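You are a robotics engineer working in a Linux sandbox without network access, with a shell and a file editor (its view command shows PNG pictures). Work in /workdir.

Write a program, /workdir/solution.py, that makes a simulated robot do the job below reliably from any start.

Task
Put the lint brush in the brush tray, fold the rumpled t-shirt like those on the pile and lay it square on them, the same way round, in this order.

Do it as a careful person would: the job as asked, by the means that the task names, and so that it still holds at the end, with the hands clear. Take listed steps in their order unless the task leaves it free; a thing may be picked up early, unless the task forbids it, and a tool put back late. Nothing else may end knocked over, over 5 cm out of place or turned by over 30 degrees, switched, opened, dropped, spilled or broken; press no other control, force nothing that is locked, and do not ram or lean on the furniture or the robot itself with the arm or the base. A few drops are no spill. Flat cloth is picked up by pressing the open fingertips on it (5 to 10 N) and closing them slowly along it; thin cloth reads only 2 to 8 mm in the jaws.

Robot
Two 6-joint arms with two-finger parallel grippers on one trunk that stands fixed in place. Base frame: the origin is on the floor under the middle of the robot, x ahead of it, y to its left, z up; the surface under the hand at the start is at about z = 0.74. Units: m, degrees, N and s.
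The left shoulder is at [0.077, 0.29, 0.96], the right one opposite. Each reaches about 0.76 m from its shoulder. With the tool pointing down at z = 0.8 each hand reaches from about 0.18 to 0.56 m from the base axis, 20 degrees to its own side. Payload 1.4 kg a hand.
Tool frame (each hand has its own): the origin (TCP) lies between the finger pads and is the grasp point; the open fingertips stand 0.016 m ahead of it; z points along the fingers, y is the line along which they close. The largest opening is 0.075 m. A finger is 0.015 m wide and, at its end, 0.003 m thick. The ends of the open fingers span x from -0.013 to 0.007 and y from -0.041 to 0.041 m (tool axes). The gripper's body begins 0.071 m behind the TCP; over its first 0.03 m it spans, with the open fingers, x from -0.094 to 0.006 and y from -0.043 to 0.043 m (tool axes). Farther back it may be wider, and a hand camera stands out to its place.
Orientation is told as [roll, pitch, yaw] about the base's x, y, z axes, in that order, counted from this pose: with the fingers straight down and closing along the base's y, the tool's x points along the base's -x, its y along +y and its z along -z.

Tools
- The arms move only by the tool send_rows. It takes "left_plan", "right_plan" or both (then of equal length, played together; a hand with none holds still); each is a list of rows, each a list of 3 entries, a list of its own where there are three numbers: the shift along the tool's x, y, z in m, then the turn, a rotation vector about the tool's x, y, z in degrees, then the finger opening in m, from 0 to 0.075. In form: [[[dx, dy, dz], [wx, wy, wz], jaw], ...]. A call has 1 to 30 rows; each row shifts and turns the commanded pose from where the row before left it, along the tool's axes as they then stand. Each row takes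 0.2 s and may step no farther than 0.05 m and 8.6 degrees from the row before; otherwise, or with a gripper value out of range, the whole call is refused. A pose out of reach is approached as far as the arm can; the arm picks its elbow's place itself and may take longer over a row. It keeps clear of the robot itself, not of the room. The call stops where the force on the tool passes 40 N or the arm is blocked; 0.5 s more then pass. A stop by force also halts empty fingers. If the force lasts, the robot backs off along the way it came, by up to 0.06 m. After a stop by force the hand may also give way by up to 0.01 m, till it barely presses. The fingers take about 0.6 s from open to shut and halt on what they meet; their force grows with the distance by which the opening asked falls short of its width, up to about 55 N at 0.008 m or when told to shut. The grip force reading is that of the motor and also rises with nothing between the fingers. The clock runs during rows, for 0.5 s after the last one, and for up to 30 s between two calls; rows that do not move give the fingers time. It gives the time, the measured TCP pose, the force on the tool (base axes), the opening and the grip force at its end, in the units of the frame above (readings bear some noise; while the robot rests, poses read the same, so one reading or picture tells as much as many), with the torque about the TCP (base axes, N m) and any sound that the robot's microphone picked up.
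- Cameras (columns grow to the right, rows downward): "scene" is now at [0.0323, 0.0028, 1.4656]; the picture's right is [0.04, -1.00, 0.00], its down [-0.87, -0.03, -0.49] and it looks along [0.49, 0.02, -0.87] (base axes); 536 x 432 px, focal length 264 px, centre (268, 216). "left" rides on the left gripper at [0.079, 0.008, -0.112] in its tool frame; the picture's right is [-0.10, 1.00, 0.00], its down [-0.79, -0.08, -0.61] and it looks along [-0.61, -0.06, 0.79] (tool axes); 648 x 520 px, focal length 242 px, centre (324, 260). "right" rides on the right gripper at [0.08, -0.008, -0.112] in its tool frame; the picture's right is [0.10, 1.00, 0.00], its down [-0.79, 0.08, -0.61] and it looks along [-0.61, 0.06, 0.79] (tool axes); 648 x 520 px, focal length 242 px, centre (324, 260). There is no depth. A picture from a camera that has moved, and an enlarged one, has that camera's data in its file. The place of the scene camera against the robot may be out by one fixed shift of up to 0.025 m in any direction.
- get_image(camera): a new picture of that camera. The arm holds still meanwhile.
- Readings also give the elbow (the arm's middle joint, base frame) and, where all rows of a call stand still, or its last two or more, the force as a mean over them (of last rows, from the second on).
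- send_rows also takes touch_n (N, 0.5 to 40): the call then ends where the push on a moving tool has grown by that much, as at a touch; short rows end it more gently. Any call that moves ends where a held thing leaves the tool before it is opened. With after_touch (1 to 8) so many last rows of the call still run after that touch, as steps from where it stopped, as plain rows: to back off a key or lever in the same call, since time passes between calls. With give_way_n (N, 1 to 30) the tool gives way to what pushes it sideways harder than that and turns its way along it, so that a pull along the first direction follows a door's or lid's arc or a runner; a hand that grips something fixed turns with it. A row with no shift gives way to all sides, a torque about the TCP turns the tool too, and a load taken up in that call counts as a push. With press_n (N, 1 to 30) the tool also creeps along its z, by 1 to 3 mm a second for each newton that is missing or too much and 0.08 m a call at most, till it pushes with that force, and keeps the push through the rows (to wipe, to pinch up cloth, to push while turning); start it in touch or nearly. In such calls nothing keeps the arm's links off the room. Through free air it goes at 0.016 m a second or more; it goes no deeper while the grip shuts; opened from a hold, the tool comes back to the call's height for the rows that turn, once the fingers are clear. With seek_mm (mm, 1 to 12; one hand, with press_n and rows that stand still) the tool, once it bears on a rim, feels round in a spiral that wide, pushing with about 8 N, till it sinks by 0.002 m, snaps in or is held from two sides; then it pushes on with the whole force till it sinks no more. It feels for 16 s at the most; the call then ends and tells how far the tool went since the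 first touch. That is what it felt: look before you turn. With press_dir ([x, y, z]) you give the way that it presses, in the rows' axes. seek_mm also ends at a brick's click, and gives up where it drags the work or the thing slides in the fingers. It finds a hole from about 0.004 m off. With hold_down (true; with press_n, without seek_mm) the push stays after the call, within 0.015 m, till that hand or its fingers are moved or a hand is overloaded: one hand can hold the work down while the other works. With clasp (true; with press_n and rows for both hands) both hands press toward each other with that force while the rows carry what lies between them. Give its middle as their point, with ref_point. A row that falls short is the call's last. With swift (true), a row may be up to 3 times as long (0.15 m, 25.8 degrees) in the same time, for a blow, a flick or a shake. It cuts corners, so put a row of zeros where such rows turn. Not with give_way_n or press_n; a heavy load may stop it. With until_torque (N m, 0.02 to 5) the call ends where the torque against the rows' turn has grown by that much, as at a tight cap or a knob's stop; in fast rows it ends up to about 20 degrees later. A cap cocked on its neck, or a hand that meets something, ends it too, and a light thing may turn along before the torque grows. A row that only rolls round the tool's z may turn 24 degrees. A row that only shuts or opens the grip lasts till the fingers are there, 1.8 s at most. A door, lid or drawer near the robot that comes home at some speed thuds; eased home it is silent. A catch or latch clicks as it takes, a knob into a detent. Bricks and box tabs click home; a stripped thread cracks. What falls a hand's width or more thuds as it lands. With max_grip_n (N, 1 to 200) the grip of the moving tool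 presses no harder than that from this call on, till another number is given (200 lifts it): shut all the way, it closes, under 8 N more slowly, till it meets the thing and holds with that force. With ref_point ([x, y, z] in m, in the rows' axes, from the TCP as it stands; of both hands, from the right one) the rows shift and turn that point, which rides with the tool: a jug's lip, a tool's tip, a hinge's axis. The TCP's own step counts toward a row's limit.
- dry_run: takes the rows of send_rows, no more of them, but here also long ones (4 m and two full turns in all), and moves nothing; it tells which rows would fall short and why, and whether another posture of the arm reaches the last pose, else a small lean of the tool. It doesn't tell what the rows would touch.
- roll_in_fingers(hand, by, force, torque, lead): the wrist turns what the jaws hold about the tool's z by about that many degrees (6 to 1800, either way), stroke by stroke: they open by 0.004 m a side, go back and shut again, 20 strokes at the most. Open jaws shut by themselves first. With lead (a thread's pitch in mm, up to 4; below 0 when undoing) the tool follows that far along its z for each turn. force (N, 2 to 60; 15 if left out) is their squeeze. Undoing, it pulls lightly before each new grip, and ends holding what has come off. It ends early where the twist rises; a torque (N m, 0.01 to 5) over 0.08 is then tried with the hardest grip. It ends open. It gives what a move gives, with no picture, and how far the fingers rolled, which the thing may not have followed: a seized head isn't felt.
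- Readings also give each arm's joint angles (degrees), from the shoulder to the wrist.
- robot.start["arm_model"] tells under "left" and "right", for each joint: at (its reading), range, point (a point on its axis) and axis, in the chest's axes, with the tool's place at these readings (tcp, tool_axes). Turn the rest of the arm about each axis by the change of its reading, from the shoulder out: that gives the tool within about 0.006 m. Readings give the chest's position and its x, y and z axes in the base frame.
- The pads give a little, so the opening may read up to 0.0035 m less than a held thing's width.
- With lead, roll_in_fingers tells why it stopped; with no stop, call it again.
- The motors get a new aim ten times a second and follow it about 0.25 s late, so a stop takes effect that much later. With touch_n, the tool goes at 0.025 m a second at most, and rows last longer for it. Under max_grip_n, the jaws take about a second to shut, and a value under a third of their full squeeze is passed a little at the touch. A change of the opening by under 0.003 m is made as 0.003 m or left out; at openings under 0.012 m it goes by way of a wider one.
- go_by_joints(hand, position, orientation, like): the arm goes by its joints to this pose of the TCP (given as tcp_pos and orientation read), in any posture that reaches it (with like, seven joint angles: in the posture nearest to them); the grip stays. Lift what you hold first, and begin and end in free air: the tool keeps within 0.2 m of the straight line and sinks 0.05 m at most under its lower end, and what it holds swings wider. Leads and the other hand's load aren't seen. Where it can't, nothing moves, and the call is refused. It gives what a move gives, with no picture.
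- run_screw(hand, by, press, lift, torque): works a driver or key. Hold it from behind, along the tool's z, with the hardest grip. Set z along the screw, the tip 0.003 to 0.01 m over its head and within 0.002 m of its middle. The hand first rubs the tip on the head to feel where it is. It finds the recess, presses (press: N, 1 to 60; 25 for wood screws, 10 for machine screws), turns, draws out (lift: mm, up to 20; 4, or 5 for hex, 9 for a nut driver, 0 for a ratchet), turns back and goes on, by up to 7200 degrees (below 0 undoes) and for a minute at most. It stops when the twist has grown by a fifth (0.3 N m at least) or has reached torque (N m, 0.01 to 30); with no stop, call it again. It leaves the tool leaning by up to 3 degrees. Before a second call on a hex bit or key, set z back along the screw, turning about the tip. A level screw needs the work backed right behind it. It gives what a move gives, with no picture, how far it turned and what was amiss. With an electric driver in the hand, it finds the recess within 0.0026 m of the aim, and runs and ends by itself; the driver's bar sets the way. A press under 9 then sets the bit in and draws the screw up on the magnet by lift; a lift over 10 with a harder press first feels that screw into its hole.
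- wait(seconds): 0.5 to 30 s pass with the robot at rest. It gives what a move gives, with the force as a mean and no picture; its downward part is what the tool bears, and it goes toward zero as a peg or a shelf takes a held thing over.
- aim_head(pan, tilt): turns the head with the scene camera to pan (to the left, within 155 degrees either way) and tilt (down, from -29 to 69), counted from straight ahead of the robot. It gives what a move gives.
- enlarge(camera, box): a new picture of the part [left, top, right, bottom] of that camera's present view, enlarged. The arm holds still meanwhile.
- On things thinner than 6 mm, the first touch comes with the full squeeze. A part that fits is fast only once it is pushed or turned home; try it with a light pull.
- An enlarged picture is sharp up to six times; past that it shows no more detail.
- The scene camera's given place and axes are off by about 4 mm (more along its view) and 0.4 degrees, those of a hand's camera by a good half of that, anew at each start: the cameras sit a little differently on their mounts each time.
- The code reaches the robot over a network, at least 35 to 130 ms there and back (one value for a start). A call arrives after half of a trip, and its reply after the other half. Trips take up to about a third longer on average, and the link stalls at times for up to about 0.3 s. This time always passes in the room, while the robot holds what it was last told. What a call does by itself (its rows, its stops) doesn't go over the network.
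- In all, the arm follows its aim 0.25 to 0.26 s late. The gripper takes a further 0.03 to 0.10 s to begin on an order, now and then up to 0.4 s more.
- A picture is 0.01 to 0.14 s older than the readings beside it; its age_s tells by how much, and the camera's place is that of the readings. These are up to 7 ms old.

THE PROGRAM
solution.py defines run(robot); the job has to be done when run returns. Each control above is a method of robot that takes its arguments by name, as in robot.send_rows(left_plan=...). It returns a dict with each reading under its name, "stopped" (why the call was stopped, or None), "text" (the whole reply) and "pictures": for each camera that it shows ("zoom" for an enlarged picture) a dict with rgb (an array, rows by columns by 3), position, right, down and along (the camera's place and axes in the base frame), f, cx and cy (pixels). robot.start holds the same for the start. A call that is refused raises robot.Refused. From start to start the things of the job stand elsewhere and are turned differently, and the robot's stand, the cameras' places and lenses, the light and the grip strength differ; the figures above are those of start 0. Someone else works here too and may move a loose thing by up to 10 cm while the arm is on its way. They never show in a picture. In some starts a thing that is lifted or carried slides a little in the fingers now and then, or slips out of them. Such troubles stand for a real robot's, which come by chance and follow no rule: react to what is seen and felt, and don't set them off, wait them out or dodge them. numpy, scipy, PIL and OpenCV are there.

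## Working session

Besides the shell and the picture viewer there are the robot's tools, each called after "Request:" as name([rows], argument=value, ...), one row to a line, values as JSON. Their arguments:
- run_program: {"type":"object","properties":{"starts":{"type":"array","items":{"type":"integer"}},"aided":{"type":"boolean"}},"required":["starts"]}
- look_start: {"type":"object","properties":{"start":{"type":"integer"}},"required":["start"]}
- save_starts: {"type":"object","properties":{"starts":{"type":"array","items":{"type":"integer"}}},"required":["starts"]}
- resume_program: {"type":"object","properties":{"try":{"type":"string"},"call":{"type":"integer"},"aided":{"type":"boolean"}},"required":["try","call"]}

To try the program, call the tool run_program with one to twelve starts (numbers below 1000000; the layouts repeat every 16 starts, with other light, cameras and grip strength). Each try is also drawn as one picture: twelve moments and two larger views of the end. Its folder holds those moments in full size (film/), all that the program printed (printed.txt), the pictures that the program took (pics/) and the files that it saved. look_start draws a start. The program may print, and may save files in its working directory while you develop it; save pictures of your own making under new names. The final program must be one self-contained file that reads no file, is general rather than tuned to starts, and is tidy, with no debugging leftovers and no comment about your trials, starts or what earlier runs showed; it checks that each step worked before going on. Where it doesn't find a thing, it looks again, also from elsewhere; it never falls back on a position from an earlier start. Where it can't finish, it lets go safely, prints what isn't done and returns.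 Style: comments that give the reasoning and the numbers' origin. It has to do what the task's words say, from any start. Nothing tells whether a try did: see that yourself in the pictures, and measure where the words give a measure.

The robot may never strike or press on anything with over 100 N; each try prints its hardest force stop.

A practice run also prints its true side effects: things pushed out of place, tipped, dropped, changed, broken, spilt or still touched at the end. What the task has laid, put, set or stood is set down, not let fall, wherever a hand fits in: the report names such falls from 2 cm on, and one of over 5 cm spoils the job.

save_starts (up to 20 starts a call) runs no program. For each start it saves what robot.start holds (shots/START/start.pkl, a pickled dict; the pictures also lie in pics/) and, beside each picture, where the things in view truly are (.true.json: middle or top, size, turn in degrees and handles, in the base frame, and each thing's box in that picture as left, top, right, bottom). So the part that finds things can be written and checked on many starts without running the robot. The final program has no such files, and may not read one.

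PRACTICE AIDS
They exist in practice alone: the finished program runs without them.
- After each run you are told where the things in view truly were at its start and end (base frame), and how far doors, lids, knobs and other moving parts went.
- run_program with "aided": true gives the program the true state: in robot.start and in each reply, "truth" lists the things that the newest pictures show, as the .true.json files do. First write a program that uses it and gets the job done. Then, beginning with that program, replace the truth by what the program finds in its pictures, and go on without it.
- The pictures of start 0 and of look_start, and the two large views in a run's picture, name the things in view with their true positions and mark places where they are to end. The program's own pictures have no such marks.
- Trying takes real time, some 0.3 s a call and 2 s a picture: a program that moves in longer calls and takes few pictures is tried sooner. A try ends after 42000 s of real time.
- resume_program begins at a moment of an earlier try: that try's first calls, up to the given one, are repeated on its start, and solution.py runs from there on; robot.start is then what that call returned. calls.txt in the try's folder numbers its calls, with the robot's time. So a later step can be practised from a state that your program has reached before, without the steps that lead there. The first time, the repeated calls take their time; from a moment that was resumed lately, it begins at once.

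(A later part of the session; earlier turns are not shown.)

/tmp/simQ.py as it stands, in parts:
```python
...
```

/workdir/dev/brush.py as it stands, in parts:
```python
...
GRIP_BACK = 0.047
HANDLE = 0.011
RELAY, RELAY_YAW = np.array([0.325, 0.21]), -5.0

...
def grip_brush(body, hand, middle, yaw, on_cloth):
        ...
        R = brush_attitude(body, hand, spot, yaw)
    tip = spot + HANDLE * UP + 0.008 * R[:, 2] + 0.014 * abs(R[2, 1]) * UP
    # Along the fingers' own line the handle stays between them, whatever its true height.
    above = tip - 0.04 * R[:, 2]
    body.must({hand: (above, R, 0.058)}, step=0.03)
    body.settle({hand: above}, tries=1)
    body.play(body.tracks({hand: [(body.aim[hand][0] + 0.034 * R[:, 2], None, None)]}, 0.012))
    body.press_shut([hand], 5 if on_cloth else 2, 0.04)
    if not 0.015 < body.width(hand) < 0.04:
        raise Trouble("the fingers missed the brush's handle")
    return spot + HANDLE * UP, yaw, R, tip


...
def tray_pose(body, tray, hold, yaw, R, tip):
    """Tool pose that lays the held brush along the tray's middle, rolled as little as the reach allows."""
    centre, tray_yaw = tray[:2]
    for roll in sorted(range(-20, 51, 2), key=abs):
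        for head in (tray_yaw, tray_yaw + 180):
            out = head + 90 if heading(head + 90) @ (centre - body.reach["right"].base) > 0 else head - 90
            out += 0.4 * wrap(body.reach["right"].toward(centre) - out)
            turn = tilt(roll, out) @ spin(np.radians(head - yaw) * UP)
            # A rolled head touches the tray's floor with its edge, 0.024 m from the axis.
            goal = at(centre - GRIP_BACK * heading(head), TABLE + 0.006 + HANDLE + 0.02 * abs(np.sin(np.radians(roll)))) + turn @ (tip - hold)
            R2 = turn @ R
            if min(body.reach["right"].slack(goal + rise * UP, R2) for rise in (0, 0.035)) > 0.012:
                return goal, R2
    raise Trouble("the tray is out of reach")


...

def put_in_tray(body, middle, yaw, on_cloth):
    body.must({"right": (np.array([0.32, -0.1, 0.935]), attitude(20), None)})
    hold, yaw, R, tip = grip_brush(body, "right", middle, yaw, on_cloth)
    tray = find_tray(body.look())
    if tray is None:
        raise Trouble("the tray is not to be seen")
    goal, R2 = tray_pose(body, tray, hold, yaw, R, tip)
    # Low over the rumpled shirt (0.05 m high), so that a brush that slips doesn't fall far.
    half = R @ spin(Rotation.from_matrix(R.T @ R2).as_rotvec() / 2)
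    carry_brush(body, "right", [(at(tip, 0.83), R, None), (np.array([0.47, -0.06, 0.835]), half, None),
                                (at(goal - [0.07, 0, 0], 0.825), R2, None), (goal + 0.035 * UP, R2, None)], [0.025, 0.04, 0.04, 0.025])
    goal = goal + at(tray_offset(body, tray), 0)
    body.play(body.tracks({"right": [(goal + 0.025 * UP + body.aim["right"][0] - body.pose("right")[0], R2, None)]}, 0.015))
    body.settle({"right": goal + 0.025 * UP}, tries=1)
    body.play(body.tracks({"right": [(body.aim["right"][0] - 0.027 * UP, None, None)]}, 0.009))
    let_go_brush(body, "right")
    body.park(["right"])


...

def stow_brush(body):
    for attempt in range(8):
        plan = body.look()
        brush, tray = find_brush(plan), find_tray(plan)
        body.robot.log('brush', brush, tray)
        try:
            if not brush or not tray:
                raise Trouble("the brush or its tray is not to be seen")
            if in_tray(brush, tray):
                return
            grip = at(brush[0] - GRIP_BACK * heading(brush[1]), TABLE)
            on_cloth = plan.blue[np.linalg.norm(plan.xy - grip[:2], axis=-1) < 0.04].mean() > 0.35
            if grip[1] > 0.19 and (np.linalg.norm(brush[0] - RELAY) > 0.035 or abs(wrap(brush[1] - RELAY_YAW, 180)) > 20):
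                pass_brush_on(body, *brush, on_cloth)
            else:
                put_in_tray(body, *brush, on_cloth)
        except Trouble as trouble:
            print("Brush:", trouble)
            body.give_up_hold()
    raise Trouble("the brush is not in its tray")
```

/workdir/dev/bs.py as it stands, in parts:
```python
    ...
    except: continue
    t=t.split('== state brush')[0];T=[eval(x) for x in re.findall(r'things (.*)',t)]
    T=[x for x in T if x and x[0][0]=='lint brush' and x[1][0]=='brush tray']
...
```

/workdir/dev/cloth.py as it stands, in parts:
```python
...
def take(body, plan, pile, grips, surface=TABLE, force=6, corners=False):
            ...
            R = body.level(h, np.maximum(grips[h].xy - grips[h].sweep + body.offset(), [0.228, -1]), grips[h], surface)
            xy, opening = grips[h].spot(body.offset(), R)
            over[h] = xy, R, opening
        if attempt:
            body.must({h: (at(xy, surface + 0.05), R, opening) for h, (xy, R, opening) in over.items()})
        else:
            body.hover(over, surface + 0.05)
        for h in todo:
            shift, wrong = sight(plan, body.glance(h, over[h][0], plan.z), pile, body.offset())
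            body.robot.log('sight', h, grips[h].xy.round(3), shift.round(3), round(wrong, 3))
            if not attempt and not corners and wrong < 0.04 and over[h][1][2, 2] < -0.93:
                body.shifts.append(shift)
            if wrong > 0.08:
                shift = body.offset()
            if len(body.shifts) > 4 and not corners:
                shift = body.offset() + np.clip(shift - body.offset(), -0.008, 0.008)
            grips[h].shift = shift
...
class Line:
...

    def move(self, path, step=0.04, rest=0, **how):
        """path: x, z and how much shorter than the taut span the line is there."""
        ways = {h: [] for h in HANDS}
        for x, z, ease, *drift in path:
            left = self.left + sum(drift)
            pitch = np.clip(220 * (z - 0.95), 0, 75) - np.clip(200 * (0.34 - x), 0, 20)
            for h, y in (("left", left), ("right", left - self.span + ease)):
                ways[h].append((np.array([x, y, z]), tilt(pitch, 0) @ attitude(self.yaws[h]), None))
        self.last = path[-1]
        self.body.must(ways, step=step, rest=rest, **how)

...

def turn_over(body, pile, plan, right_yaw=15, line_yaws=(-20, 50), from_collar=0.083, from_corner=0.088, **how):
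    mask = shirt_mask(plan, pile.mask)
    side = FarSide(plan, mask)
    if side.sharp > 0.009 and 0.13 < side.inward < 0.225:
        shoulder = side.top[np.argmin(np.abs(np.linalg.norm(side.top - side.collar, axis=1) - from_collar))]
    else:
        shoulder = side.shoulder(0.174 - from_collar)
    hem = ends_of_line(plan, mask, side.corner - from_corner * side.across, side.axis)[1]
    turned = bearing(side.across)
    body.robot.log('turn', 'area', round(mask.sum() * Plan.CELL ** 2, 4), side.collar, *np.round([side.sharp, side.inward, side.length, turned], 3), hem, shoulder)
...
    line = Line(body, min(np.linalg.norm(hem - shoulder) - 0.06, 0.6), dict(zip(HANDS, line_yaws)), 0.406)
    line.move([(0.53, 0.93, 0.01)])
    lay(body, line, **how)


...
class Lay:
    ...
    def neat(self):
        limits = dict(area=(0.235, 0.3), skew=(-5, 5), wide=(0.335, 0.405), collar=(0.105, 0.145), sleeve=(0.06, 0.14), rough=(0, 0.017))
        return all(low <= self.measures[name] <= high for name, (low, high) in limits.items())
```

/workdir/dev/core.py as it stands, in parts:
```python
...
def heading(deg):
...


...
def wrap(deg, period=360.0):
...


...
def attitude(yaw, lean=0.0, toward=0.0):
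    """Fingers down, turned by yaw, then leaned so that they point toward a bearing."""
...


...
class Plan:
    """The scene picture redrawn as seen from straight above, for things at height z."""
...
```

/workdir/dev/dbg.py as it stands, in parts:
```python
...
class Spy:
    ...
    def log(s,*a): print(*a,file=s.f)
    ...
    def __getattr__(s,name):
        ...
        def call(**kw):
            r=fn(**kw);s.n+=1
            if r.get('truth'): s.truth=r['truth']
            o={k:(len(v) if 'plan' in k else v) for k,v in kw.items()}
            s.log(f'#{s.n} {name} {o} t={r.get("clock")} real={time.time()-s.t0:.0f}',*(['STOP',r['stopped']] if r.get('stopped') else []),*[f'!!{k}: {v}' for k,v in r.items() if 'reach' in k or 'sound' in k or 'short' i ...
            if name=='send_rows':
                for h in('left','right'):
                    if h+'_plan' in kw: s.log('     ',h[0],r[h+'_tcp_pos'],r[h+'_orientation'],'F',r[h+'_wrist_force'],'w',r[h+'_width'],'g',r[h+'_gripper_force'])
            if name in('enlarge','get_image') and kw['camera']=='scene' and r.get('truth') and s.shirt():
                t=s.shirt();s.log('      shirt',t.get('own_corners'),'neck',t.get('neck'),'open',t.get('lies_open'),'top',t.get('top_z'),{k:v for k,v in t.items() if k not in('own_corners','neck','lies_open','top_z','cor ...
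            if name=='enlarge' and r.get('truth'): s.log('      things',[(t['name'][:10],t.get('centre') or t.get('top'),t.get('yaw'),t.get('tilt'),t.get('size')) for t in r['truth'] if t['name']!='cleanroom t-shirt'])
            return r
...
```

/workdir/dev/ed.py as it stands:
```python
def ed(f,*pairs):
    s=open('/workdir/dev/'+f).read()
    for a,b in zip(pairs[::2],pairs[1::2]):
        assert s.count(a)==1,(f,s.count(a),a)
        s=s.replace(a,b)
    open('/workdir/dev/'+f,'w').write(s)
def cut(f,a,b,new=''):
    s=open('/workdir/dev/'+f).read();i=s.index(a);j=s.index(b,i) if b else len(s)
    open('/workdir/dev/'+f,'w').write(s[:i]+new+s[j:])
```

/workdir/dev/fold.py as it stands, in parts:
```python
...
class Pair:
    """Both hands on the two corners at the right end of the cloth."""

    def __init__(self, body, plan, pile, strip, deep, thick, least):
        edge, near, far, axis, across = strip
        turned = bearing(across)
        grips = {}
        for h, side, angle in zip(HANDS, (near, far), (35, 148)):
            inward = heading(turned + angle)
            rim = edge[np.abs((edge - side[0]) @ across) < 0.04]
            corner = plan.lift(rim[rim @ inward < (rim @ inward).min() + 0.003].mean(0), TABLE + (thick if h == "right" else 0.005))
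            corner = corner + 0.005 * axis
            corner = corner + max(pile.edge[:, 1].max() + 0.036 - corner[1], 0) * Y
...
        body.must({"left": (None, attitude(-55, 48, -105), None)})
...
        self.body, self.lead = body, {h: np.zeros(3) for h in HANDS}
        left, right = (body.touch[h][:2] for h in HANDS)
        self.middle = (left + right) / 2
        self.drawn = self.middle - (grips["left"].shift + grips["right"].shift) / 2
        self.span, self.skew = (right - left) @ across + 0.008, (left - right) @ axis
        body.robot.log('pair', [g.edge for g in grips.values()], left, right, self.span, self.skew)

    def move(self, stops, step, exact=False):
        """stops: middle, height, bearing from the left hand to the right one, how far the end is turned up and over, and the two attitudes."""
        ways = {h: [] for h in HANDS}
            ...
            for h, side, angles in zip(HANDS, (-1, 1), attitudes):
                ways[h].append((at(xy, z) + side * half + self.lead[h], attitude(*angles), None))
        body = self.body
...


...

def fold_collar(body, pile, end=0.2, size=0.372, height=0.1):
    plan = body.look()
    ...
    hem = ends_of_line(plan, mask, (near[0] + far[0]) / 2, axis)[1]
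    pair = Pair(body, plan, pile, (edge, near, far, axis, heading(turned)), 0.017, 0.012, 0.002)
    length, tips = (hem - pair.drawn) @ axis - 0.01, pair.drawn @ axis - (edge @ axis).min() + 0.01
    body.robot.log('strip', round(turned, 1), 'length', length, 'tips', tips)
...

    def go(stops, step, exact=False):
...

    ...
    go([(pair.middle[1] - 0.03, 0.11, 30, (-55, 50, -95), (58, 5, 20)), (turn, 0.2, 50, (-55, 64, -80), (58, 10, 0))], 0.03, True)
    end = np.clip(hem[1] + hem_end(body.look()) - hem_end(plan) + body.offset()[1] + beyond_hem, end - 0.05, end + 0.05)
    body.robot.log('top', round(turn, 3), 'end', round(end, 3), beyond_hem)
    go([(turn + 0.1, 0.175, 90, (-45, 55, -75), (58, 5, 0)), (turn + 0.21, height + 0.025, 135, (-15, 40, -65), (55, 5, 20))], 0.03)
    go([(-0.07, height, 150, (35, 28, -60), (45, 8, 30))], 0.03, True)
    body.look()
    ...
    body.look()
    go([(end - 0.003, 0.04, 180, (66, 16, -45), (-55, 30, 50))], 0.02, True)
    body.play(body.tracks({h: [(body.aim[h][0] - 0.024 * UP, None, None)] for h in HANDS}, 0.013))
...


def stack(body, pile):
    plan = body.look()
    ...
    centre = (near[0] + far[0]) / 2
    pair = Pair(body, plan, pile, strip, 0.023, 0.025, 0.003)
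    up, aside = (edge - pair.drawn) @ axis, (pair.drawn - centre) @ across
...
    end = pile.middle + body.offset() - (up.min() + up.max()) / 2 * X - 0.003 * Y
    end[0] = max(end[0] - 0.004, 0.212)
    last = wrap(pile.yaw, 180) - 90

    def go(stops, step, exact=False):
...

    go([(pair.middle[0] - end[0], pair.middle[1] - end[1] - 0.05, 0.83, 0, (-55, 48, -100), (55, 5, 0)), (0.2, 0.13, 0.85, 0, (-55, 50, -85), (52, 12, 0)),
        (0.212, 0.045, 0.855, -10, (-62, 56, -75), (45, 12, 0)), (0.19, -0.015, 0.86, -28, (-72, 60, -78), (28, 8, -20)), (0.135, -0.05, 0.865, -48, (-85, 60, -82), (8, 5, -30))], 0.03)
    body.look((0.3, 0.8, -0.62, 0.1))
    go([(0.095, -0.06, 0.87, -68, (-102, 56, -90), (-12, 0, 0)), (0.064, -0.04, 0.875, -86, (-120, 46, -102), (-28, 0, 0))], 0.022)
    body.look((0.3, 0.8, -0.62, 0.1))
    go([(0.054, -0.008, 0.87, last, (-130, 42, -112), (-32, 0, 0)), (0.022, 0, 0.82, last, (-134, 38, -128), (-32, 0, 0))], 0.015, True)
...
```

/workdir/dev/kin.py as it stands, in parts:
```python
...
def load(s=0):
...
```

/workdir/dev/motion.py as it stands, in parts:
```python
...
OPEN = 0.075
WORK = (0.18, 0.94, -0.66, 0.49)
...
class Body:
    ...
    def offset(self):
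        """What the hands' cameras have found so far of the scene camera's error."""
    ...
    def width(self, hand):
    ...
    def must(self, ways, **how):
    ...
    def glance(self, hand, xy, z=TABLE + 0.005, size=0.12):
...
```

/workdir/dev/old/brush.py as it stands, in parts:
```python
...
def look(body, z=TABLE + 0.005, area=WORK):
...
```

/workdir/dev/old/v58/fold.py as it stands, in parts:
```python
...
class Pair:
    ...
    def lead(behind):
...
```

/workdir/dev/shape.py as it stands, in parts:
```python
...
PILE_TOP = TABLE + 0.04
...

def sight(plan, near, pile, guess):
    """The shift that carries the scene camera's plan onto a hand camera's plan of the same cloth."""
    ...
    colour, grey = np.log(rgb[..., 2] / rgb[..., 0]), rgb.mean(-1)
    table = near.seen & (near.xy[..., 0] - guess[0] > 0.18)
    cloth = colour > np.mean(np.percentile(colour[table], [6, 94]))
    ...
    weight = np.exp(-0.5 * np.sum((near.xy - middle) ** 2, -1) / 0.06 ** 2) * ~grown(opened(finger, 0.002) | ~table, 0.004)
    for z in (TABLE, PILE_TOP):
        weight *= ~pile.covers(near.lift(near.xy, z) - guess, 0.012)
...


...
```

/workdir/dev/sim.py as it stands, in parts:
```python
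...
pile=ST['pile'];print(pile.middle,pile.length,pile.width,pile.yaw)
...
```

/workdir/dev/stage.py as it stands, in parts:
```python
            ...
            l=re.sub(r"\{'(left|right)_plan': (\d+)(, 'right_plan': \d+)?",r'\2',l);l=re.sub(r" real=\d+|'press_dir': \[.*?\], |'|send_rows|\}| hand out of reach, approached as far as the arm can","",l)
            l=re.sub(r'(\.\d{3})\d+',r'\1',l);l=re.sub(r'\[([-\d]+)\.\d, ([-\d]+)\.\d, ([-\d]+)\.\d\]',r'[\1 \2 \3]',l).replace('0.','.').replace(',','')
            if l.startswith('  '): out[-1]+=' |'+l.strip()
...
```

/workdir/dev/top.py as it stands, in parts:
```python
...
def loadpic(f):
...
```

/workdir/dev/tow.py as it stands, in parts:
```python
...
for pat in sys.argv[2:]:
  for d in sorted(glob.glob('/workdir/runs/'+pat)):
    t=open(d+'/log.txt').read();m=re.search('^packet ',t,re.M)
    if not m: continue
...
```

View /workdir/view/a.png

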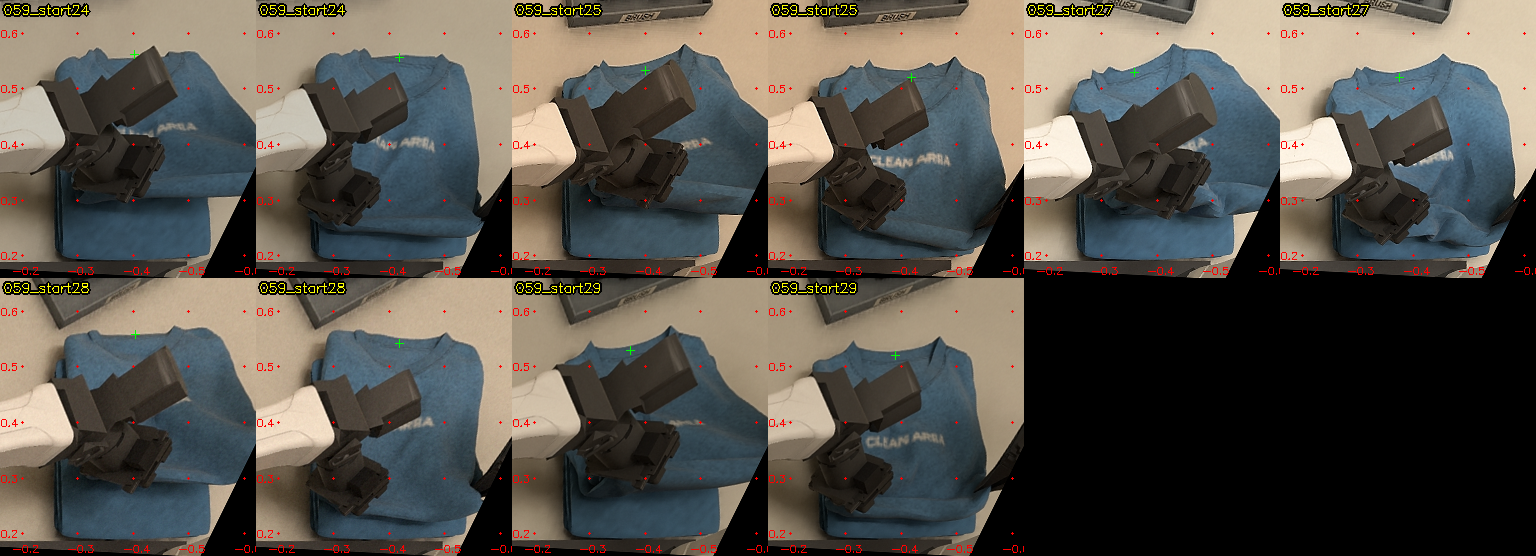

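```bash
cd /workdir; ls runs/059_start25; cat > /tmp/e.py <<'E'
import sys,glob,re,pickle;sys.path.insert(0,'/workdir/dev')
from fold import *
np.set_printoptions(precision=3,suppress=True)
for d in sorted(glob.glob('/workdir/runs/'+sys.argv[1])):
    t=open(d+'/log.txt').read()
    if 'state done' not in t: continue
    st=pickle.load(open(d+'/state_done.pkl','rb'));pile=st['pile'];off=np.median(st['shifts'],axis=0);s=t.split('state packet')[1]
    pk=re.search('^packet (.*)',s,re.M).group(1);pk=re.sub(r'(\.\d{3})\d+',r'\1',pk)
    s2=s.split('enlarge')[4];H=[[ (eval(m[0]),float(m[1])) for m in re.findall('  '+h+r' (\[.*?\]).* w (\S+)',s2)] for h in 'lr'];H=[[p for p,w in h if w<.015][-1] for h in H]
    print(d[-2:],'pile',pile.middle,np.array([pile.length,pile.width,pile.yaw]),'off',off,pk,'\n   hands',np.array(H).ravel(),'sights',re.findall(r'sight \w+ \[.*?\] (\[.*?\])',s),re.findall(r'deep (\S+) of \S+ width (\S+)',s))
E
python3 /tmp/e.py '059*'
```

```text
calls.txt
film
film.png
log.txt
pics
printed.txt
solution.py
state_brush.pkl
state_done.pkl
state_down0.pkl
state_down1.pkl
state_down2.pkl
state_packet.pkl
state_strip.pkl
24 pile [ 0.371 -0.404] [0.354 0.283 0.474] off [0.   0.01] 7.7 wide 0.278 0.297 up -0.039 0.339 aside 0.000 
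   hands [ 0.222 -0.286  0.822  0.218 -0.507  0.818] sights ['[-0.016 -0.022]', '[-0.026 -0.008]'] [('0.0344', '0.0063'), ('0.0263', '0.0042')]
25 pile [ 0.375 -0.397] [0.357 0.285 0.53 ] off [-0.016 -0.002] 8.1 wide 0.289 0.298 up -0.041 0.320 aside -0.003 
   hands [ 0.232 -0.296  0.815  0.204 -0.497  0.818] sights ['[-0.017  0.   ]', '[-0.046 -0.017]'] [('0.033', '0.0061'), ('0.029', '0.0067')]
26 pile [ 0.366 -0.418] [0.36  0.291 0.441] off [-0.022  0.012] 5.3 wide 0.315 0.325 up -0.036 0.327 aside 0.000 
   hands [ 0.216 -0.29   0.814  0.216 -0.525  0.82 ] sights ['[0.003 0.034]', '[-0.023  0.029]'] [('0.0247', '0.0055'), ('0.0241', '0.0085')]
27 pile [ 0.373 -0.402] [0.357 0.287 0.61 ] off [-0.02  0.  ] 6.9 wide 0.294 0.299 up -0.032 0.329 aside -0.000 
   hands [ 0.223 -0.293  0.816  0.208 -0.51   0.817] sights ['[-0.007  0.022]', '[-0.036  0.001]'] [('0.0264', '0.0057'), ('0.0273', '0.0067')]
28 pile [ 0.37  -0.405] [0.356 0.284 0.409] off [-0.004  0.009] 1.6 wide 0.275 0.286 up -0.032 0.323 aside 0.005 
   hands [ 0.218 -0.301  0.828  0.225 -0.504  0.819] sights ['[-0.026 -0.02 ]', '[-0.044 -0.013]'] [('0.03', '0.0073'), ('0.0266', '0.0042')]
29 pile [ 0.37  -0.398] [0.355 0.283 0.623] off [-0.004  0.006] 5.2 wide 0.289 0.307 up -0.039 0.327 aside 0.002 
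   hands [ 0.215 -0.277  0.814  0.227 -0.513  0.82 ] sights ['[-0.013 -0.008]', '[-0.033  0.   ]'] [('0.0277', '0.0065'), ('0.0279', '0.0049')]
```

```bash
cd /workdir/dev; python3 - <<'E'
from ed import *
ed('brush.py','np.array([0.325, 0.21])','np.array([0.338, 0.212])',
 'if not 0.015 < body.width(hand) < 0.04:','if not 0.015 < body.width(hand) < 0.04 or body.now[hand + "_gripper_force"] < 8:',
 'goal = at(centre - GRIP_BACK * heading(head)','goal = at(centre - (GRIP_BACK + 0.006) * heading(head)',
 'if grip[1] > 0.19 and (np.linalg.norm(brush[0] - RELAY) > 0.035 or abs(wrap(brush[1] - RELAY_YAW, 180)) > 20):',
 '''relayed = np.linalg.norm(brush[0] - RELAY) < 0.04 and abs(wrap(brush[1] - RELAY_YAW, 180)) < 20 and not missed
            missed = False
            if grip[1] > 0.17 and not relayed:''',
 '''            else:
                put_in_tray(''','''            else:
                missed = True
                put_in_tray(''','def stow_brush(body):\n','def stow_brush(body):\n    missed = False\n')
ed('shape.py','def sight(plan, near, pile, guess):','def sight(plan, near, guess, pile=None):','for z in (TABLE, PILE_TOP):','for z in (TABLE, PILE_TOP) if pile else ():')
ed('cloth.py','plan.z), pile, body.offset())','plan.z), body.offset(), pile)','from_corner=0.088','from_corner=0.072',
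 'area=(0.235, 0.3), skew=(-5, 5), wide=(0.335, 0.405), collar=(0.105, 0.145), sleeve=(0.06, 0.14), rough=(0, 0.017)',
 'area=(0.225, 0.3), skew=(-7, 9), wide=(0.3, 0.42), collar=(0.095, 0.17), sleeve=(0.055, 0.15), rough=(0, 0.025)')
cut('fold.py','        left, right = (body.touch','    def move(','''        left, right = (body.touch[h][:2] - grips[h].shift for h in HANDS)
        self.middle = (left + right) / 2
        self.span, self.skew = (right - left) @ across - gathered, (left - right) @ axis
        self.error = {"left": grips["left"].shift, "right": grips["right"].shift + (gathered + 0.012) * heading(turned + 20)}
        body.robot.log('pair', left, right, self.span, self.skew, self.error)

''')
ed('fold.py','deep, thick, least):','deep, thick, least, gathered):','0.012, 0.002)','0.012, 0.002, 0.002)','0.025, 0.003)','0.025, 0.003, 0.008)',
 'side * half + self.lead[h]','side * half + at(self.error[h], 0) + self.lead[h]',
 '(hem - pair.drawn) @ axis - 0.01, pair.drawn @ axis','(hem - pair.middle) @ axis - 0.01, pair.middle @ axis',
 ' + body.offset()[1] + beyond_hem',' + beyond_hem','size=0.372','size=0.38',
 '''    go([(-0.07, height, 150''','''    pair.error["left"] = (pair.error["left"] + body.offset()) / 2
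    go([(-0.07, height, 150''',
 '''    body.look()
    go([(0.0, height''','''    pair.error["left"] = body.offset()
    go([(0.0, height''','''    body.look()
    go([(end - 0.003''','''    go([(end - 0.003''',
 '(edge - pair.drawn) @ axis, (pair.drawn - centre)','(edge - pair.middle) @ axis, (pair.middle - centre)',
 '''    pair = Pair(body, plan, pile, strip,''','''    at_pile = error_at_pile(body, plan, pile)
    pair = Pair(body, plan, pile, strip,''',
 '''    end = pile.middle + body.offset() - (up.min() + up.max()) / 2 * X - 0.003 * Y
    end[0] = max(end[0] - 0.004, 0.212)
''','''    end = pile.middle - (up.min() + up.max()) / 2 * X + [0.004, 0.003]
    end[0] = max(end[0], 0.21 - pair.error["left"][0] - pair.skew / 2, 0.195 - at_pile[0] + pair.skew / 2)
    body.robot.log('end', end, pile.middle)
''','''    go([(pair.middle[0] - end[0], pair.middle[1] - end[1] - 0.05, 0.83, 0, (-55, 48, -100), (55, 5, 0)), (0.2, 0.13, 0.85, 0, (-55, 50, -85), (52, 12, 0)),
        (0.212,''','''    go([(pair.middle[0] - end[0], pair.middle[1] - end[1] - 0.05, 0.83, 0, (-55, 48, -100), (55, 5, 0)), (0.2, 0.13, 0.85, 0, (-55, 50, -85), (52, 12, 0))], 0.03)
    pair.error["right"] = (pair.error["right"] + at_pile) / 2
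    go([(0.212,''','''    body.look((0.3, 0.8, -0.62, 0.1))
    go([(0.095''','''    body.look((0.3, 0.8, -0.62, 0.1))
    pair.error["right"] = at_pile
    go([(0.095''','def stack(','''def error_at_pile(body, plan, pile):
    """What the right hand has to add to the scene camera's places at the pile's near right corner, where it will set the packet down."""
    spot = pile.middle - [pile.length / 2 - 0.04, pile.width / 2 - 0.025] + body.offset()
    body.must({"right": [(at(spot + 0.03 * X, 0.92), attitude(-32), OPEN), (at(spot, PILE_TOP + 0.05), None, None)]}, step=0.03)
    z = PILE_TOP - 0.008
    shift, wrong = sight(Plan(plan.pic, z, (0.1, *plan.area[1:])), body.glance("right", spot, z), body.offset(), nearest=0.158)
    body.robot.log('at pile', shift, wrong)
    body.must({"right": [(at(spot + 0.03 * X, 0.88), None, None), (at(spot + 0.08 * X, 0.94), None, None)]})
    return shift if wrong < 0.08 else body.offset()


def stack(''')
ed('shape.py','guess, pile=None):','guess, pile=None, nearest=0.18):','guess[0] > 0.18)','guess[0] > nearest)')
ed('dbg.py',"t.get('top_z'),{k:v for k,v in t.items() if k not in('own_corners','neck','lies_open','top_z','corners','box','name','centre')})","t.get('top_z'));s.log('      things-corners',t.get('corners'),t.get('centre'))")
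E
sed -i "s/r'things (.\*)'/r'things (\\\\[.*)'/" bs.py; python3 /tmp/simQ.py 2>&1 | tail -20; python3 - <<'E'
from fold import *
from top import loadpic
import glob
p=loadpic(sorted(glob.glob('../runs/059_start29/pics/*zoom.png'))[0]);p['position']=p['position']+[.004,.001,-.013];pl=Plan(p,.745,WORK)
print([(round(x,2),round(pl.xy[pl.blue&(abs(pl.xy[...,0]-x)<.003)][:,1].max(),3)) for x in np.arange(.26,.52,.02)])
print([ (y,round(pl.xy[pl.blue&(abs(pl.xy[...,1]-y)<.003)][:,0].min(),3),round(pl.xy[pl.seen&(abs(pl.xy[...,1]-y)<.003)][:,0].min(),3)) for y in (-.3,-.4,-.5,-.54,-.56)], pl.xy[pl.seen&(pl.xy[...,0]<.2)][:,1].min())
E
```

```text
[ 0.35925879 -0.40008081] 0.35367617797851564 0.28262661743164064 0.4373640716075897
-- turn from call 1
Traceback (most recent call last):
  File "/tmp/simQ.py", line 16, in <module>
    stage("turn",lambda b,p:turn_over(b,p,b.look()),UP1)
    ~~~~~^^^^^^^^^^^^^^^^^^^^^^^^^^^^^^^^^^^^^^^^^^^^^^^
  File "/workdir/dev/sim.py", line 30, in stage
    return fn(b,pile,**k)
  File "/tmp/simQ.py", line 16, in <lambda>
    stage("turn",lambda b,p:turn_over(b,p,b.look()),UP1)
                            ~~~~~~~~~^^^^^^^^^^^^^^
  File "/workdir/dev/cloth.py", line 129, in turn_over
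    take(body, plan, pile, {"left": Grip(hem, -side.axis, min(turned, 0) - 14, 0.033, 0.07, dip=4, sweep=0.013, least=0.0029), "right": Grip(shoulder, side.axis, turned + right_yaw, 0.009, 0.046)})
    ~~~~^^^^^^^^^^^^^^^^^^^^^^^^^^^^^^^^^^^^^^^^^^^^^^^^^^^^^^^^^^^^^^^^^^^^^^^^^^^^^^^^^^^^^^^^^^^^^^^^^^^^^^^^^^^^^^^^^^^^^^^^^^^^^^^^^^^^^^^^^^^^^^^^^^^^^^^^^^^^^^^^^^^^^^^^^^^^^^^^^^^^^^^^^^^^^
  File "/workdir/dev/cloth.py", line 22, in take
    body.robot.log('sight', h, grips[h].xy.round(3), shift.round(3), round(wrong, 3))
                                                     ^^^^^^^^^^^
AttributeError: 'Pile' object has no attribute 'round'
[(np.float64(0.26), np.float64(0.158)), (np.float64(0.28), np.float64(0.154)), (np.float64(0.3), np.float64(0.152)), (np.float64(0.32), np.float64(0.15)), (np.float64(0.34), np.float64(0.144)), (np.float64(0.36), np.float64(0.114)), (np.float64(0.38), np.float64(0.102)), (np.float64(0.4), np.float64(0.09)), (np.float64(0.42), np.float64(0.104)), (np.float64(0.44), np.float64(0.126)), (np.float64(0.46), np.float64(0.186)), (np.float64(0.48), np.float64(0.2)), (np.float64(0.5), np.float64(0.21))]
[(-0.3, np.float64(0.202), np.float64(0.182)), (-0.4, np.float64(0.198), np.float64(0.182)), (-0.5, np.float64(0.204), np.float64(0.182)), (-0.54, np.float64(0.208), np.float64(0.182)), (-0.56, np.float64(0.214), np.float64(0.182))] -0.6580000000000001
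```

```bash
cd /workdir/dev; grep -n "sight" sim.py; sed -i 's/cloth.sight=lambda[^;]*/cloth.sight=lambda plan,near,guess,*a,**k:(guess,0.)/' sim.py; sed -i 's/^seq=\[/import cloth;fold.sight=cloth.sight\nseq=[/' /tmp/simQ.py; sed -i 's/\[0.338, 0.212\]/[0.338, 0.206]/' brush.py; python3 /tmp/simQ.py 2>&1 | tail -12; sed -n '/^class Pair/,$p' fold.py
```

```text
21:cloth.sight=lambda plan,near,pile,guess:(guess,0)
[ 0.35925879 -0.40008081] 0.35367617797851564 0.28262661743164064 0.4373640716075897
-- turn from call 1
-- collar from call 22
CLOSE call 39 -0.003 Lrail-Rupper 8 [[0.28, -0.39, 0.94], [0.5, -0.39, 0.95]]
CLOSE call 40 -0.003 Lrail-Rupper 0 [[0.28, -0.39, 0.94], [0.5, -0.39, 0.95]]
CLOSE call 41 -0.019 Lrail-Rupper 4 [[0.28, -0.29, 0.93], [0.5, -0.29, 0.92]]
-- stack from call 48
CLOSE call 68 0.006 Lrail-Rupper 11 [[0.27, -0.35, 0.87], [0.42, -0.52, 0.88]]
CLOSE call 69 0.008 Lrail-Rupper 0 [[0.27, -0.35, 0.87], [0.4, -0.53, 0.88]]
CLOSE call 73 0.008 left platform 1 [[0.22, -0.28, 0.81], [0.21, -0.5, 0.81]]
CLOSE call 74 0.008 left platform 3 [[0.21, -0.26, 0.81], [0.2, -0.52, 0.81]]
141.4
class Pair:
    """Both hands on the two corners at the right end of the cloth."""

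    def __init__(self, body, plan, pile, strip, deep, thick, least, gathered):
        edge, near, far, axis, across = strip
        turned = bearing(across)
        grips = {}
        for h, side, angle in zip(HANDS, (near, far), (35, 148)):
            inward = heading(turned + angle)
            rim = edge[np.abs((edge - side[0]) @ across) < 0.04]
            corner = plan.lift(rim[rim @ inward < (rim @ inward).min() + 0.003].mean(0), TABLE + (thick if h == "right" else 0.005))
            corner = corner + 0.005 * axis
            corner = corner + max(pile.edge[:, 1].max() + 0.036 - corner[1], 0) * Y
            grips[h] = Grip(corner, inward, turned + angle - 90, deep, 2 * deep + 0.016, dip=4, lean=20 * (h == "left" and corner[1] < -0.17), sweep=0.008, least=least)
        take(body, plan, pile, {"left": grips["left"]}, corners=True)
        body.must({"left": (None, attitude(-55, 48, -105), None)})
        take(body, plan, pile, {"right": grips["right"]}, corners=True)
        self.body, self.lead = body, {h: np.zeros(3) for h in HANDS}
        left, right = (body.touch[h][:2] - grips[h].shift for h in HANDS)
        self.middle = (left + right) / 2
        self.span, self.skew = (right - left) @ across - gathered, (left - right) @ axis
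        self.error = {"left": grips["left"].shift, "right": grips["right"].shift + (gathered + 0.012) * heading(turned + 20)}
        body.robot.log('pair', left, right, self.span, self.skew, self.error)

    def move(self, stops, step, exact=False):
        """stops: middle, height, bearing from the left hand to the right one, how far the end is turned up and over, and the two attitudes."""
        ways = {h: [] for h in HANDS}
        for xy, z, turn, over, *attitudes in stops:
            half = (at(self.span * heading(turn), 0) + self.skew * at(heading(over)[0] * heading(turn - 90), heading(over)[1])) / 2
            for h, side, angles in zip(HANDS, (-1, 1), attitudes):
                ways[h].append((at(xy, z) + side * half + at(self.error[h], 0) + self.lead[h], attitude(*angles), None))
        body = self.body
        body.must(ways, step=step)
        if exact:
            # The taut cloth may hold the hands short of the span; that part of their lag is left alone.
            goals = {h: ways[h][-1][0] - self.lead[h] for h in HANDS}
            line = goals["right"] - goals["left"]
            short = unit(line) * max((line - body.pose("right")[0] + body.pose("left")[0]) @ unit(line), 0) / 2
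            body.settle({"left": goals["left"] + short, "right": goals["right"] - short}, tries=2)
            self.lead = {h: 0.7 * (body.aim[h][0] - goals[h]) for h in HANDS}


def hem_end(plan):
    """Where the hem's far half lies, which the arms don't hide while they hold the shoulders."""
    points = plan.xy[opened(plan.blue, 0.004) & (plan.xy[..., 1] > -0.05)]
    x = points[np.argmax(points @ [1, 1]), 0]
    return points[np.abs(points[:, 0] - x + 0.04) < 0.01, 1].max()


def fold_collar(body, pile, end=0.2, size=0.38, height=0.1):
    plan = body.look()
    mask = shirt_mask(plan, pile.mask)
    edge, near, far = strip_of(plan, mask)[:3]
    axis, turned = near[1], bearing(near[1]) - 90
    hem = ends_of_line(plan, mask, (near[0] + far[0]) / 2, axis)[1]
    pair = Pair(body, plan, pile, (edge, near, far, axis, heading(turned)), 0.017, 0.012, 0.002, 0.002)
    length, tips = (hem - pair.middle) @ axis - 0.01, pair.middle @ axis - (edge @ axis).min() + 0.01
    body.robot.log('strip', round(turned, 1), 'length', length, 'tips', tips)
    beyond_hem = 2 * (size - tips) - length + 0.025

    def go(stops, step, exact=False):
        pair.move([(pair.middle + (y - pair.middle[1]) * axis, TABLE + z, turned, *rest) for y, z, *rest in stops], step, exact)

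    turn = max(end - beyond_hem - length + 0.07, -0.4)
    go([(pair.middle[1] - 0.03, 0.11, 30, (-55, 50, -95), (58, 5, 20)), (turn, 0.2, 50, (-55, 64, -80), (58, 10, 0))], 0.03, True)
    end = np.clip(hem[1] + hem_end(body.look()) - hem_end(plan) + beyond_hem, end - 0.05, end + 0.05)
    body.robot.log('top', round(turn, 3), 'end', round(end, 3), beyond_hem)
    go([(turn + 0.1, 0.175, 90, (-45, 55, -75), (58, 5, 0)), (turn + 0.21, height + 0.025, 135, (-15, 40, -65), (55, 5, 20))], 0.03)
    pair.error["left"] = (pair.error["left"] + body.offset()) / 2
    go([(-0.07, height, 150, (35, 28, -60), (45, 8, 30))], 0.03, True)
    pair.error["left"] = body.offset()
    go([(0.0, height, 160, (52, 22, -50), (5, 12, 35)), (end - 0.07, height, 160, (62, 18, -45), (-50, 25, 45))], 0.03)
    go([(end - 0.003, 0.04, 180, (66, 16, -45), (-55, 30, 50))], 0.02, True)
    body.play(body.tracks({h: [(body.aim[h][0] - 0.024 * UP, None, None)] for h in HANDS}, 0.013))
    body.release({"left": 0.024 * heading(turned + 150), "right": 0.028 * heading(turned + 35)})
    body.park()


def error_at_pile(body, plan, pile):
    """What the right hand has to add to the scene camera's places at the pile's near right corner, where it will set the packet down."""
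    spot = pile.middle - [pile.length / 2 - 0.04, pile.width / 2 - 0.025] + body.offset()
    body.must({"right": [(at(spot + 0.03 * X, 0.92), attitude(-32), OPEN), (at(spot, PILE_TOP + 0.05), None, None)]}, step=0.03)
    z = PILE_TOP - 0.008
    shift, wrong = sight(Plan(plan.pic, z, (0.1, *plan.area[1:])), body.glance("right", spot, z), body.offset(), nearest=0.158)
    body.robot.log('at pile', shift, wrong)
    body.must({"right": [(at(spot + 0.03 * X, 0.88), None, None), (at(spot + 0.08 * X, 0.94), None, None)]})
    return shift if wrong < 0.08 else body.offset()


def stack(body, pile):
    plan = body.look()
    plan = Plan(plan.pic, TABLE + 0.012, plan.area)
    mask = shirt_mask(plan, pile.mask)
    edge, near, far, axis, across = strip = strip_of(plan, mask)
    centre = (near[0] + far[0]) / 2
    at_pile = error_at_pile(body, plan, pile)
    pair = Pair(body, plan, pile, strip, 0.023, 0.025, 0.003, 0.008)
    up, aside = (edge - pair.middle) @ axis, (pair.middle - centre) @ across
    body.robot.log('packet', round(bearing(across), 1), 'wide', (far[0] - near[0]) @ across, np.ptp(edge @ across), 'up', up.min(), up.max(), 'aside', aside)
    end = pile.middle - (up.min() + up.max()) / 2 * X + [0.004, 0.003]
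    end[0] = max(end[0], 0.21 - pair.error["left"][0] - pair.skew / 2, 0.195 - at_pile[0] + pair.skew / 2)
    body.robot.log('end', end, pile.middle)
    last = wrap(pile.yaw, 180) - 90

    def go(stops, step, exact=False):
        pair.move([(end + [x, y] + aside * heading(turn), z, turn, 0, *attitudes) for x, y, z, turn, *attitudes in stops], step, exact)

    go([(pair.middle[0] - end[0], pair.middle[1] - end[1] - 0.05, 0.83, 0, (-55, 48, -100), (55, 5, 0)), (0.2, 0.13, 0.85, 0, (-55, 50, -85), (52, 12, 0))], 0.03)
    pair.error["right"] = (pair.error["right"] + at_pile) / 2
    go([(0.212, 0.045, 0.855, -10, (-62, 56, -75), (45, 12, 0)), (0.19, -0.015, 0.86, -28, (-72, 60, -78), (28, 8, -20)), (0.135, -0.05, 0.865, -48, (-85, 60, -82), (8, 5, -30))], 0.03)
    body.look((0.3, 0.8, -0.62, 0.1))
    pair.error["right"] = at_pile
    go([(0.095, -0.06, 0.87, -68, (-102, 56, -90), (-12, 0, 0)), (0.064, -0.04, 0.875, -86, (-120, 46, -102), (-28, 0, 0))], 0.022)
    body.look((0.3, 0.8, -0.62, 0.1))
    go([(0.054, -0.008, 0.87, last, (-130, 42, -112), (-32, 0, 0)), (0.022, 0, 0.82, last, (-134, 38, -128), (-32, 0, 0))], 0.015, True)
    body.look((0.3, 0.8, -0.62, 0.1))
    go([(0, 0, 0.812, last, (-136, 36, -135), (-32, 0, 0))], 0.012, True)
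    body.play(body.tracks({h: [(body.aim[h][0] - 0.016 * UP, None, None)] for h in HANDS}, 0.013))
    body.release({"left": 0.02 * heading(100), "right": 0.02 * heading(-125)})
    body.go({"left": (np.array([0.3, -0.08, 0.95]), attitude(-80), None), "right": (np.array([0.25, -0.54, 0.96]), attitude(-30), None)})
    body.park()
```

Request:
run_program(starts=[30,31,32,33,34,35], aided=true)

```text
start 30: the program ran to its end; ended at 346 s after 209 calls; force stops 0; side effects: none; picture: runs/060_start30/film.png
truly, at the start (base frame, m): lint brush middle [0.354, 0.29, 0.752], turned 6.0 degrees; cleanroom t-shirt middle [0.451, -0.041, 0.754], its own corners (two of the hem, then the upper outer ends) [[0.212, 0.164, 0.742], [0.201, -0.19, 0.764], [0.577, -0.237, 0.743], [0.594, 0.231, 0.747]], the middle of its top edge [0.597, -0.049, 0.77], 44% lying open; folded cleanroom t-shirt middle [0.367, -0.396, 0.769], turned -89.0 degrees; folded cleanroom t-shirt middle [0.385, -0.403, 0.749], turned -91.0 degrees
truly, at the end (base frame, m): lint brush middle [0.744, -0.287, 0.756], turned -99.0 degrees; brush tray top [0.736, -0.311, 0.744], turned -97.0 degrees; cleanroom t-shirt middle [0.338, -0.394, 0.793], its own corners (two of the hem, then the upper outer ends) [[0.454, -0.324, 0.785], [0.447, -0.458, 0.79], [0.328, -0.405, 0.791], [0.419, -0.415, 0.786]], the middle of its top edge [0.521, -0.419, 0.781], 29% lying open; folded cleanroom t-shirt middle [0.367, -0.396, 0.769], turned -89.0 degrees; folded cleanroom t-shirt middle [0.385, -0.403, 0.749], turned -91.0 degrees

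start 31: the program ran to its end; ended at 338 s after 203 calls; force stops 0; side effects: none; picture: runs/060_start31/film.png
truly, at the start (base frame, m): lint brush middle [0.346, 0.245, 0.752], turned -34.0 degrees; brush tray top [0.72, -0.345, 0.744], turned -89.0 degrees; cleanroom t-shirt middle [0.451, -0.041, 0.754], its own corners (two of the hem, then the upper outer ends) [[0.212, 0.164, 0.742], [0.201, -0.19, 0.764], [0.577, -0.237, 0.743], [0.594, 0.231, 0.747]], the middle of its top edge [0.597, -0.049, 0.77], 44% lying open; folded cleanroom t-shirt middle [0.367, -0.396, 0.769], turned -89.0 degrees; folded cleanroom t-shirt middle [0.385, -0.403, 0.749], turned -91.0 degrees
truly, at the end (base frame, m): lint brush middle [0.723, -0.336, 0.756], turned -98.0 degrees; brush tray top [0.72, -0.345, 0.744], turned -89.0 degrees; cleanroom t-shirt middle [0.349, -0.397, 0.793], its own corners (two of the hem, then the upper outer ends) [[0.453, -0.309, 0.785], [0.48, -0.459, 0.788], [0.347, -0.419, 0.784], [0.422, -0.429, 0.8]], the middle of its top edge [0.532, -0.407, 0.781], 28% lying open; folded cleanroom t-shirt middle [0.367, -0.396, 0.769], turned -89.0 degrees; folded cleanroom t-shirt middle [0.385, -0.403, 0.749], turned -91.0 degrees

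start 32: the program ran to its end; ended at 299 s after 176 calls; force stops 0; side effects: none; picture: runs/060_start32/film.png
truly, at the start (base frame, m): lint brush middle [0.439, 0.333, 0.752], turned -24.0 degrees; brush tray top [0.726, -0.392, 0.744], turned -59.0 degrees; cleanroom t-shirt middle [0.451, -0.041, 0.754], its own corners (two of the hem, then the upper outer ends) [[0.212, 0.164, 0.742], [0.201, -0.19, 0.764], [0.577, -0.237, 0.743], [0.594, 0.231, 0.747]], the middle of its top edge [0.597, -0.049, 0.77], 44% lying open; folded cleanroom t-shirt middle [0.367, -0.396, 0.769], turned -89.0 degrees; folded cleanroom t-shirt middle [0.385, -0.403, 0.749], turned -91.0 degrees
truly, at the end (base frame, m): lint brush middle [0.732, -0.4, 0.756], turned -71.0 degrees; brush tray top [0.725, -0.392, 0.744], turned -59.0 degrees; cleanroom t-shirt middle [0.41, -0.157, 0.768], its own corners (two of the hem, then the upper outer ends) [[0.298, 0.116, 0.747], [0.419, 0.127, 0.755], [0.473, -0.222, 0.755], [0.451, -0.234, 0.788]], the middle of its top edge [0.452, -0.258, 0.817], 36% lying open; folded cleanroom t-shirt middle [0.367, -0.396, 0.769], turned -89.0 degrees; folded cleanroom t-shirt middle [0.385, -0.403, 0.749], turned -91.0 degrees
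Stopped: a pose was out of reach. Not done: fold the t-shirt; lay it on the pile.

start 33: the program ran to its end; ended at 330 s after 206 calls; force stops 0; side effects: none; picture: runs/060_start33/film.png
truly, at the start (base frame, m): lint brush middle [0.401, 0.337, 0.752], turned -8.0 degrees; cleanroom t-shirt middle [0.451, -0.041, 0.754], its own corners (two of the hem, then the upper outer ends) [[0.212, 0.164, 0.742], [0.201, -0.19, 0.764], [0.577, -0.237, 0.743], [0.594, 0.231, 0.747]], the middle of its top edge [0.597, -0.049, 0.77], 44% lying open; folded cleanroom t-shirt middle [0.367, -0.396, 0.769], turned -89.0 degrees; folded cleanroom t-shirt middle [0.385, -0.403, 0.749], turned -91.0 degrees; brush tray middle [0.686, -0.323, 0.752], turned -90.0 degrees
truly, at the end (base frame, m): lint brush middle [0.689, -0.311, 0.756], turned -88.0 degrees; brush tray top [0.686, -0.323, 0.744], turned -90.0 degrees; cleanroom t-shirt middle [0.34, -0.403, 0.793], its own corners (two of the hem, then the upper outer ends) [[0.448, -0.325, 0.785], [0.46, -0.443, 0.79], [0.316, -0.471, 0.788], [0.412, -0.421, 0.785]], the middle of its top edge [0.523, -0.42, 0.781], 29% lying open; folded cleanroom t-shirt middle [0.367, -0.396, 0.769], turned -89.0 degrees; folded cleanroom t-shirt middle [0.385, -0.403, 0.749], turned -91.0 degrees

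start 34: the program ran to its end; ended at 370 s after 207 calls; force stops 0; side effects: none; picture: runs/060_start34/film.png
truly, at the start (base frame, m): lint brush middle [0.332, 0.304, 0.752], turned -35.0 degrees; brush tray top [0.738, -0.373, 0.744], turned -80.0 degrees; cleanroom t-shirt middle [0.451, -0.041, 0.754], its own corners (two of the hem, then the upper outer ends) [[0.212, 0.164, 0.742], [0.201, -0.19, 0.764], [0.577, -0.237, 0.743], [0.594, 0.231, 0.747]], the middle of its top edge [0.597, -0.049, 0.77], 44% lying open; folded cleanroom t-shirt middle [0.367, -0.396, 0.769], turned -89.0 degrees; folded cleanroom t-shirt middle [0.385, -0.403, 0.749], turned -91.0 degrees
truly, at the end (base frame, m): lint brush middle [0.74, -0.377, 0.756], turned -83.0 degrees; brush tray top [0.736, -0.372, 0.744], turned -80.0 degrees; cleanroom t-shirt middle [0.348, -0.417, 0.792], its own corners (two of the hem, then the upper outer ends) [[0.448, -0.355, 0.784], [0.473, -0.458, 0.791], [0.338, -0.4, 0.784], [0.401, -0.475, 0.813]], the middle of its top edge [0.527, -0.469, 0.781], 27% lying open; folded cleanroom t-shirt middle [0.367, -0.396, 0.769], turned -89.0 degrees; folded cleanroom t-shirt middle [0.385, -0.403, 0.749], turned -91.0 degrees

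start 35: the program ran to its end; ended at 351 s after 217 calls; force stops 0; side effects: none; picture: runs/060_start35/film.png
truly, at the start (base frame, m): lint brush middle [0.41, 0.292, 0.752], turned 5.0 degrees; brush tray top [0.685, -0.365, 0.744], turned -86.0 degrees; cleanroom t-shirt middle [0.451, -0.041, 0.754], its own corners (two of the hem, then the upper outer ends) [[0.212, 0.164, 0.742], [0.201, -0.19, 0.764], [0.577, -0.237, 0.743], [0.594, 0.231, 0.747]], the middle of its top edge [0.597, -0.049, 0.77], 44% lying open; folded cleanroom t-shirt middle [0.367, -0.396, 0.769], turned -89.0 degrees; folded cleanroom t-shirt middle [0.385, -0.403, 0.749], turned -91.0 degrees
truly, at the end (base frame, m): lint brush middle [0.696, -0.352, 0.756], turned -88.0 degrees; brush tray top [0.685, -0.365, 0.744], turned -86.0 degrees; cleanroom t-shirt middle [0.34, -0.394, 0.792], its own corners (two of the hem, then the upper outer ends) [[0.42, -0.274, 0.789], [0.465, -0.368, 0.785], [0.36, -0.448, 0.789], [0.417, -0.421, 0.797]], the middle of its top edge [0.526, -0.397, 0.781], 29% lying open; folded cleanroom t-shirt middle [0.367, -0.396, 0.769], turned -89.0 degrees; folded cleanroom t-shirt middle [0.385, -0.403, 0.749], turned -91.0 degrees
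```

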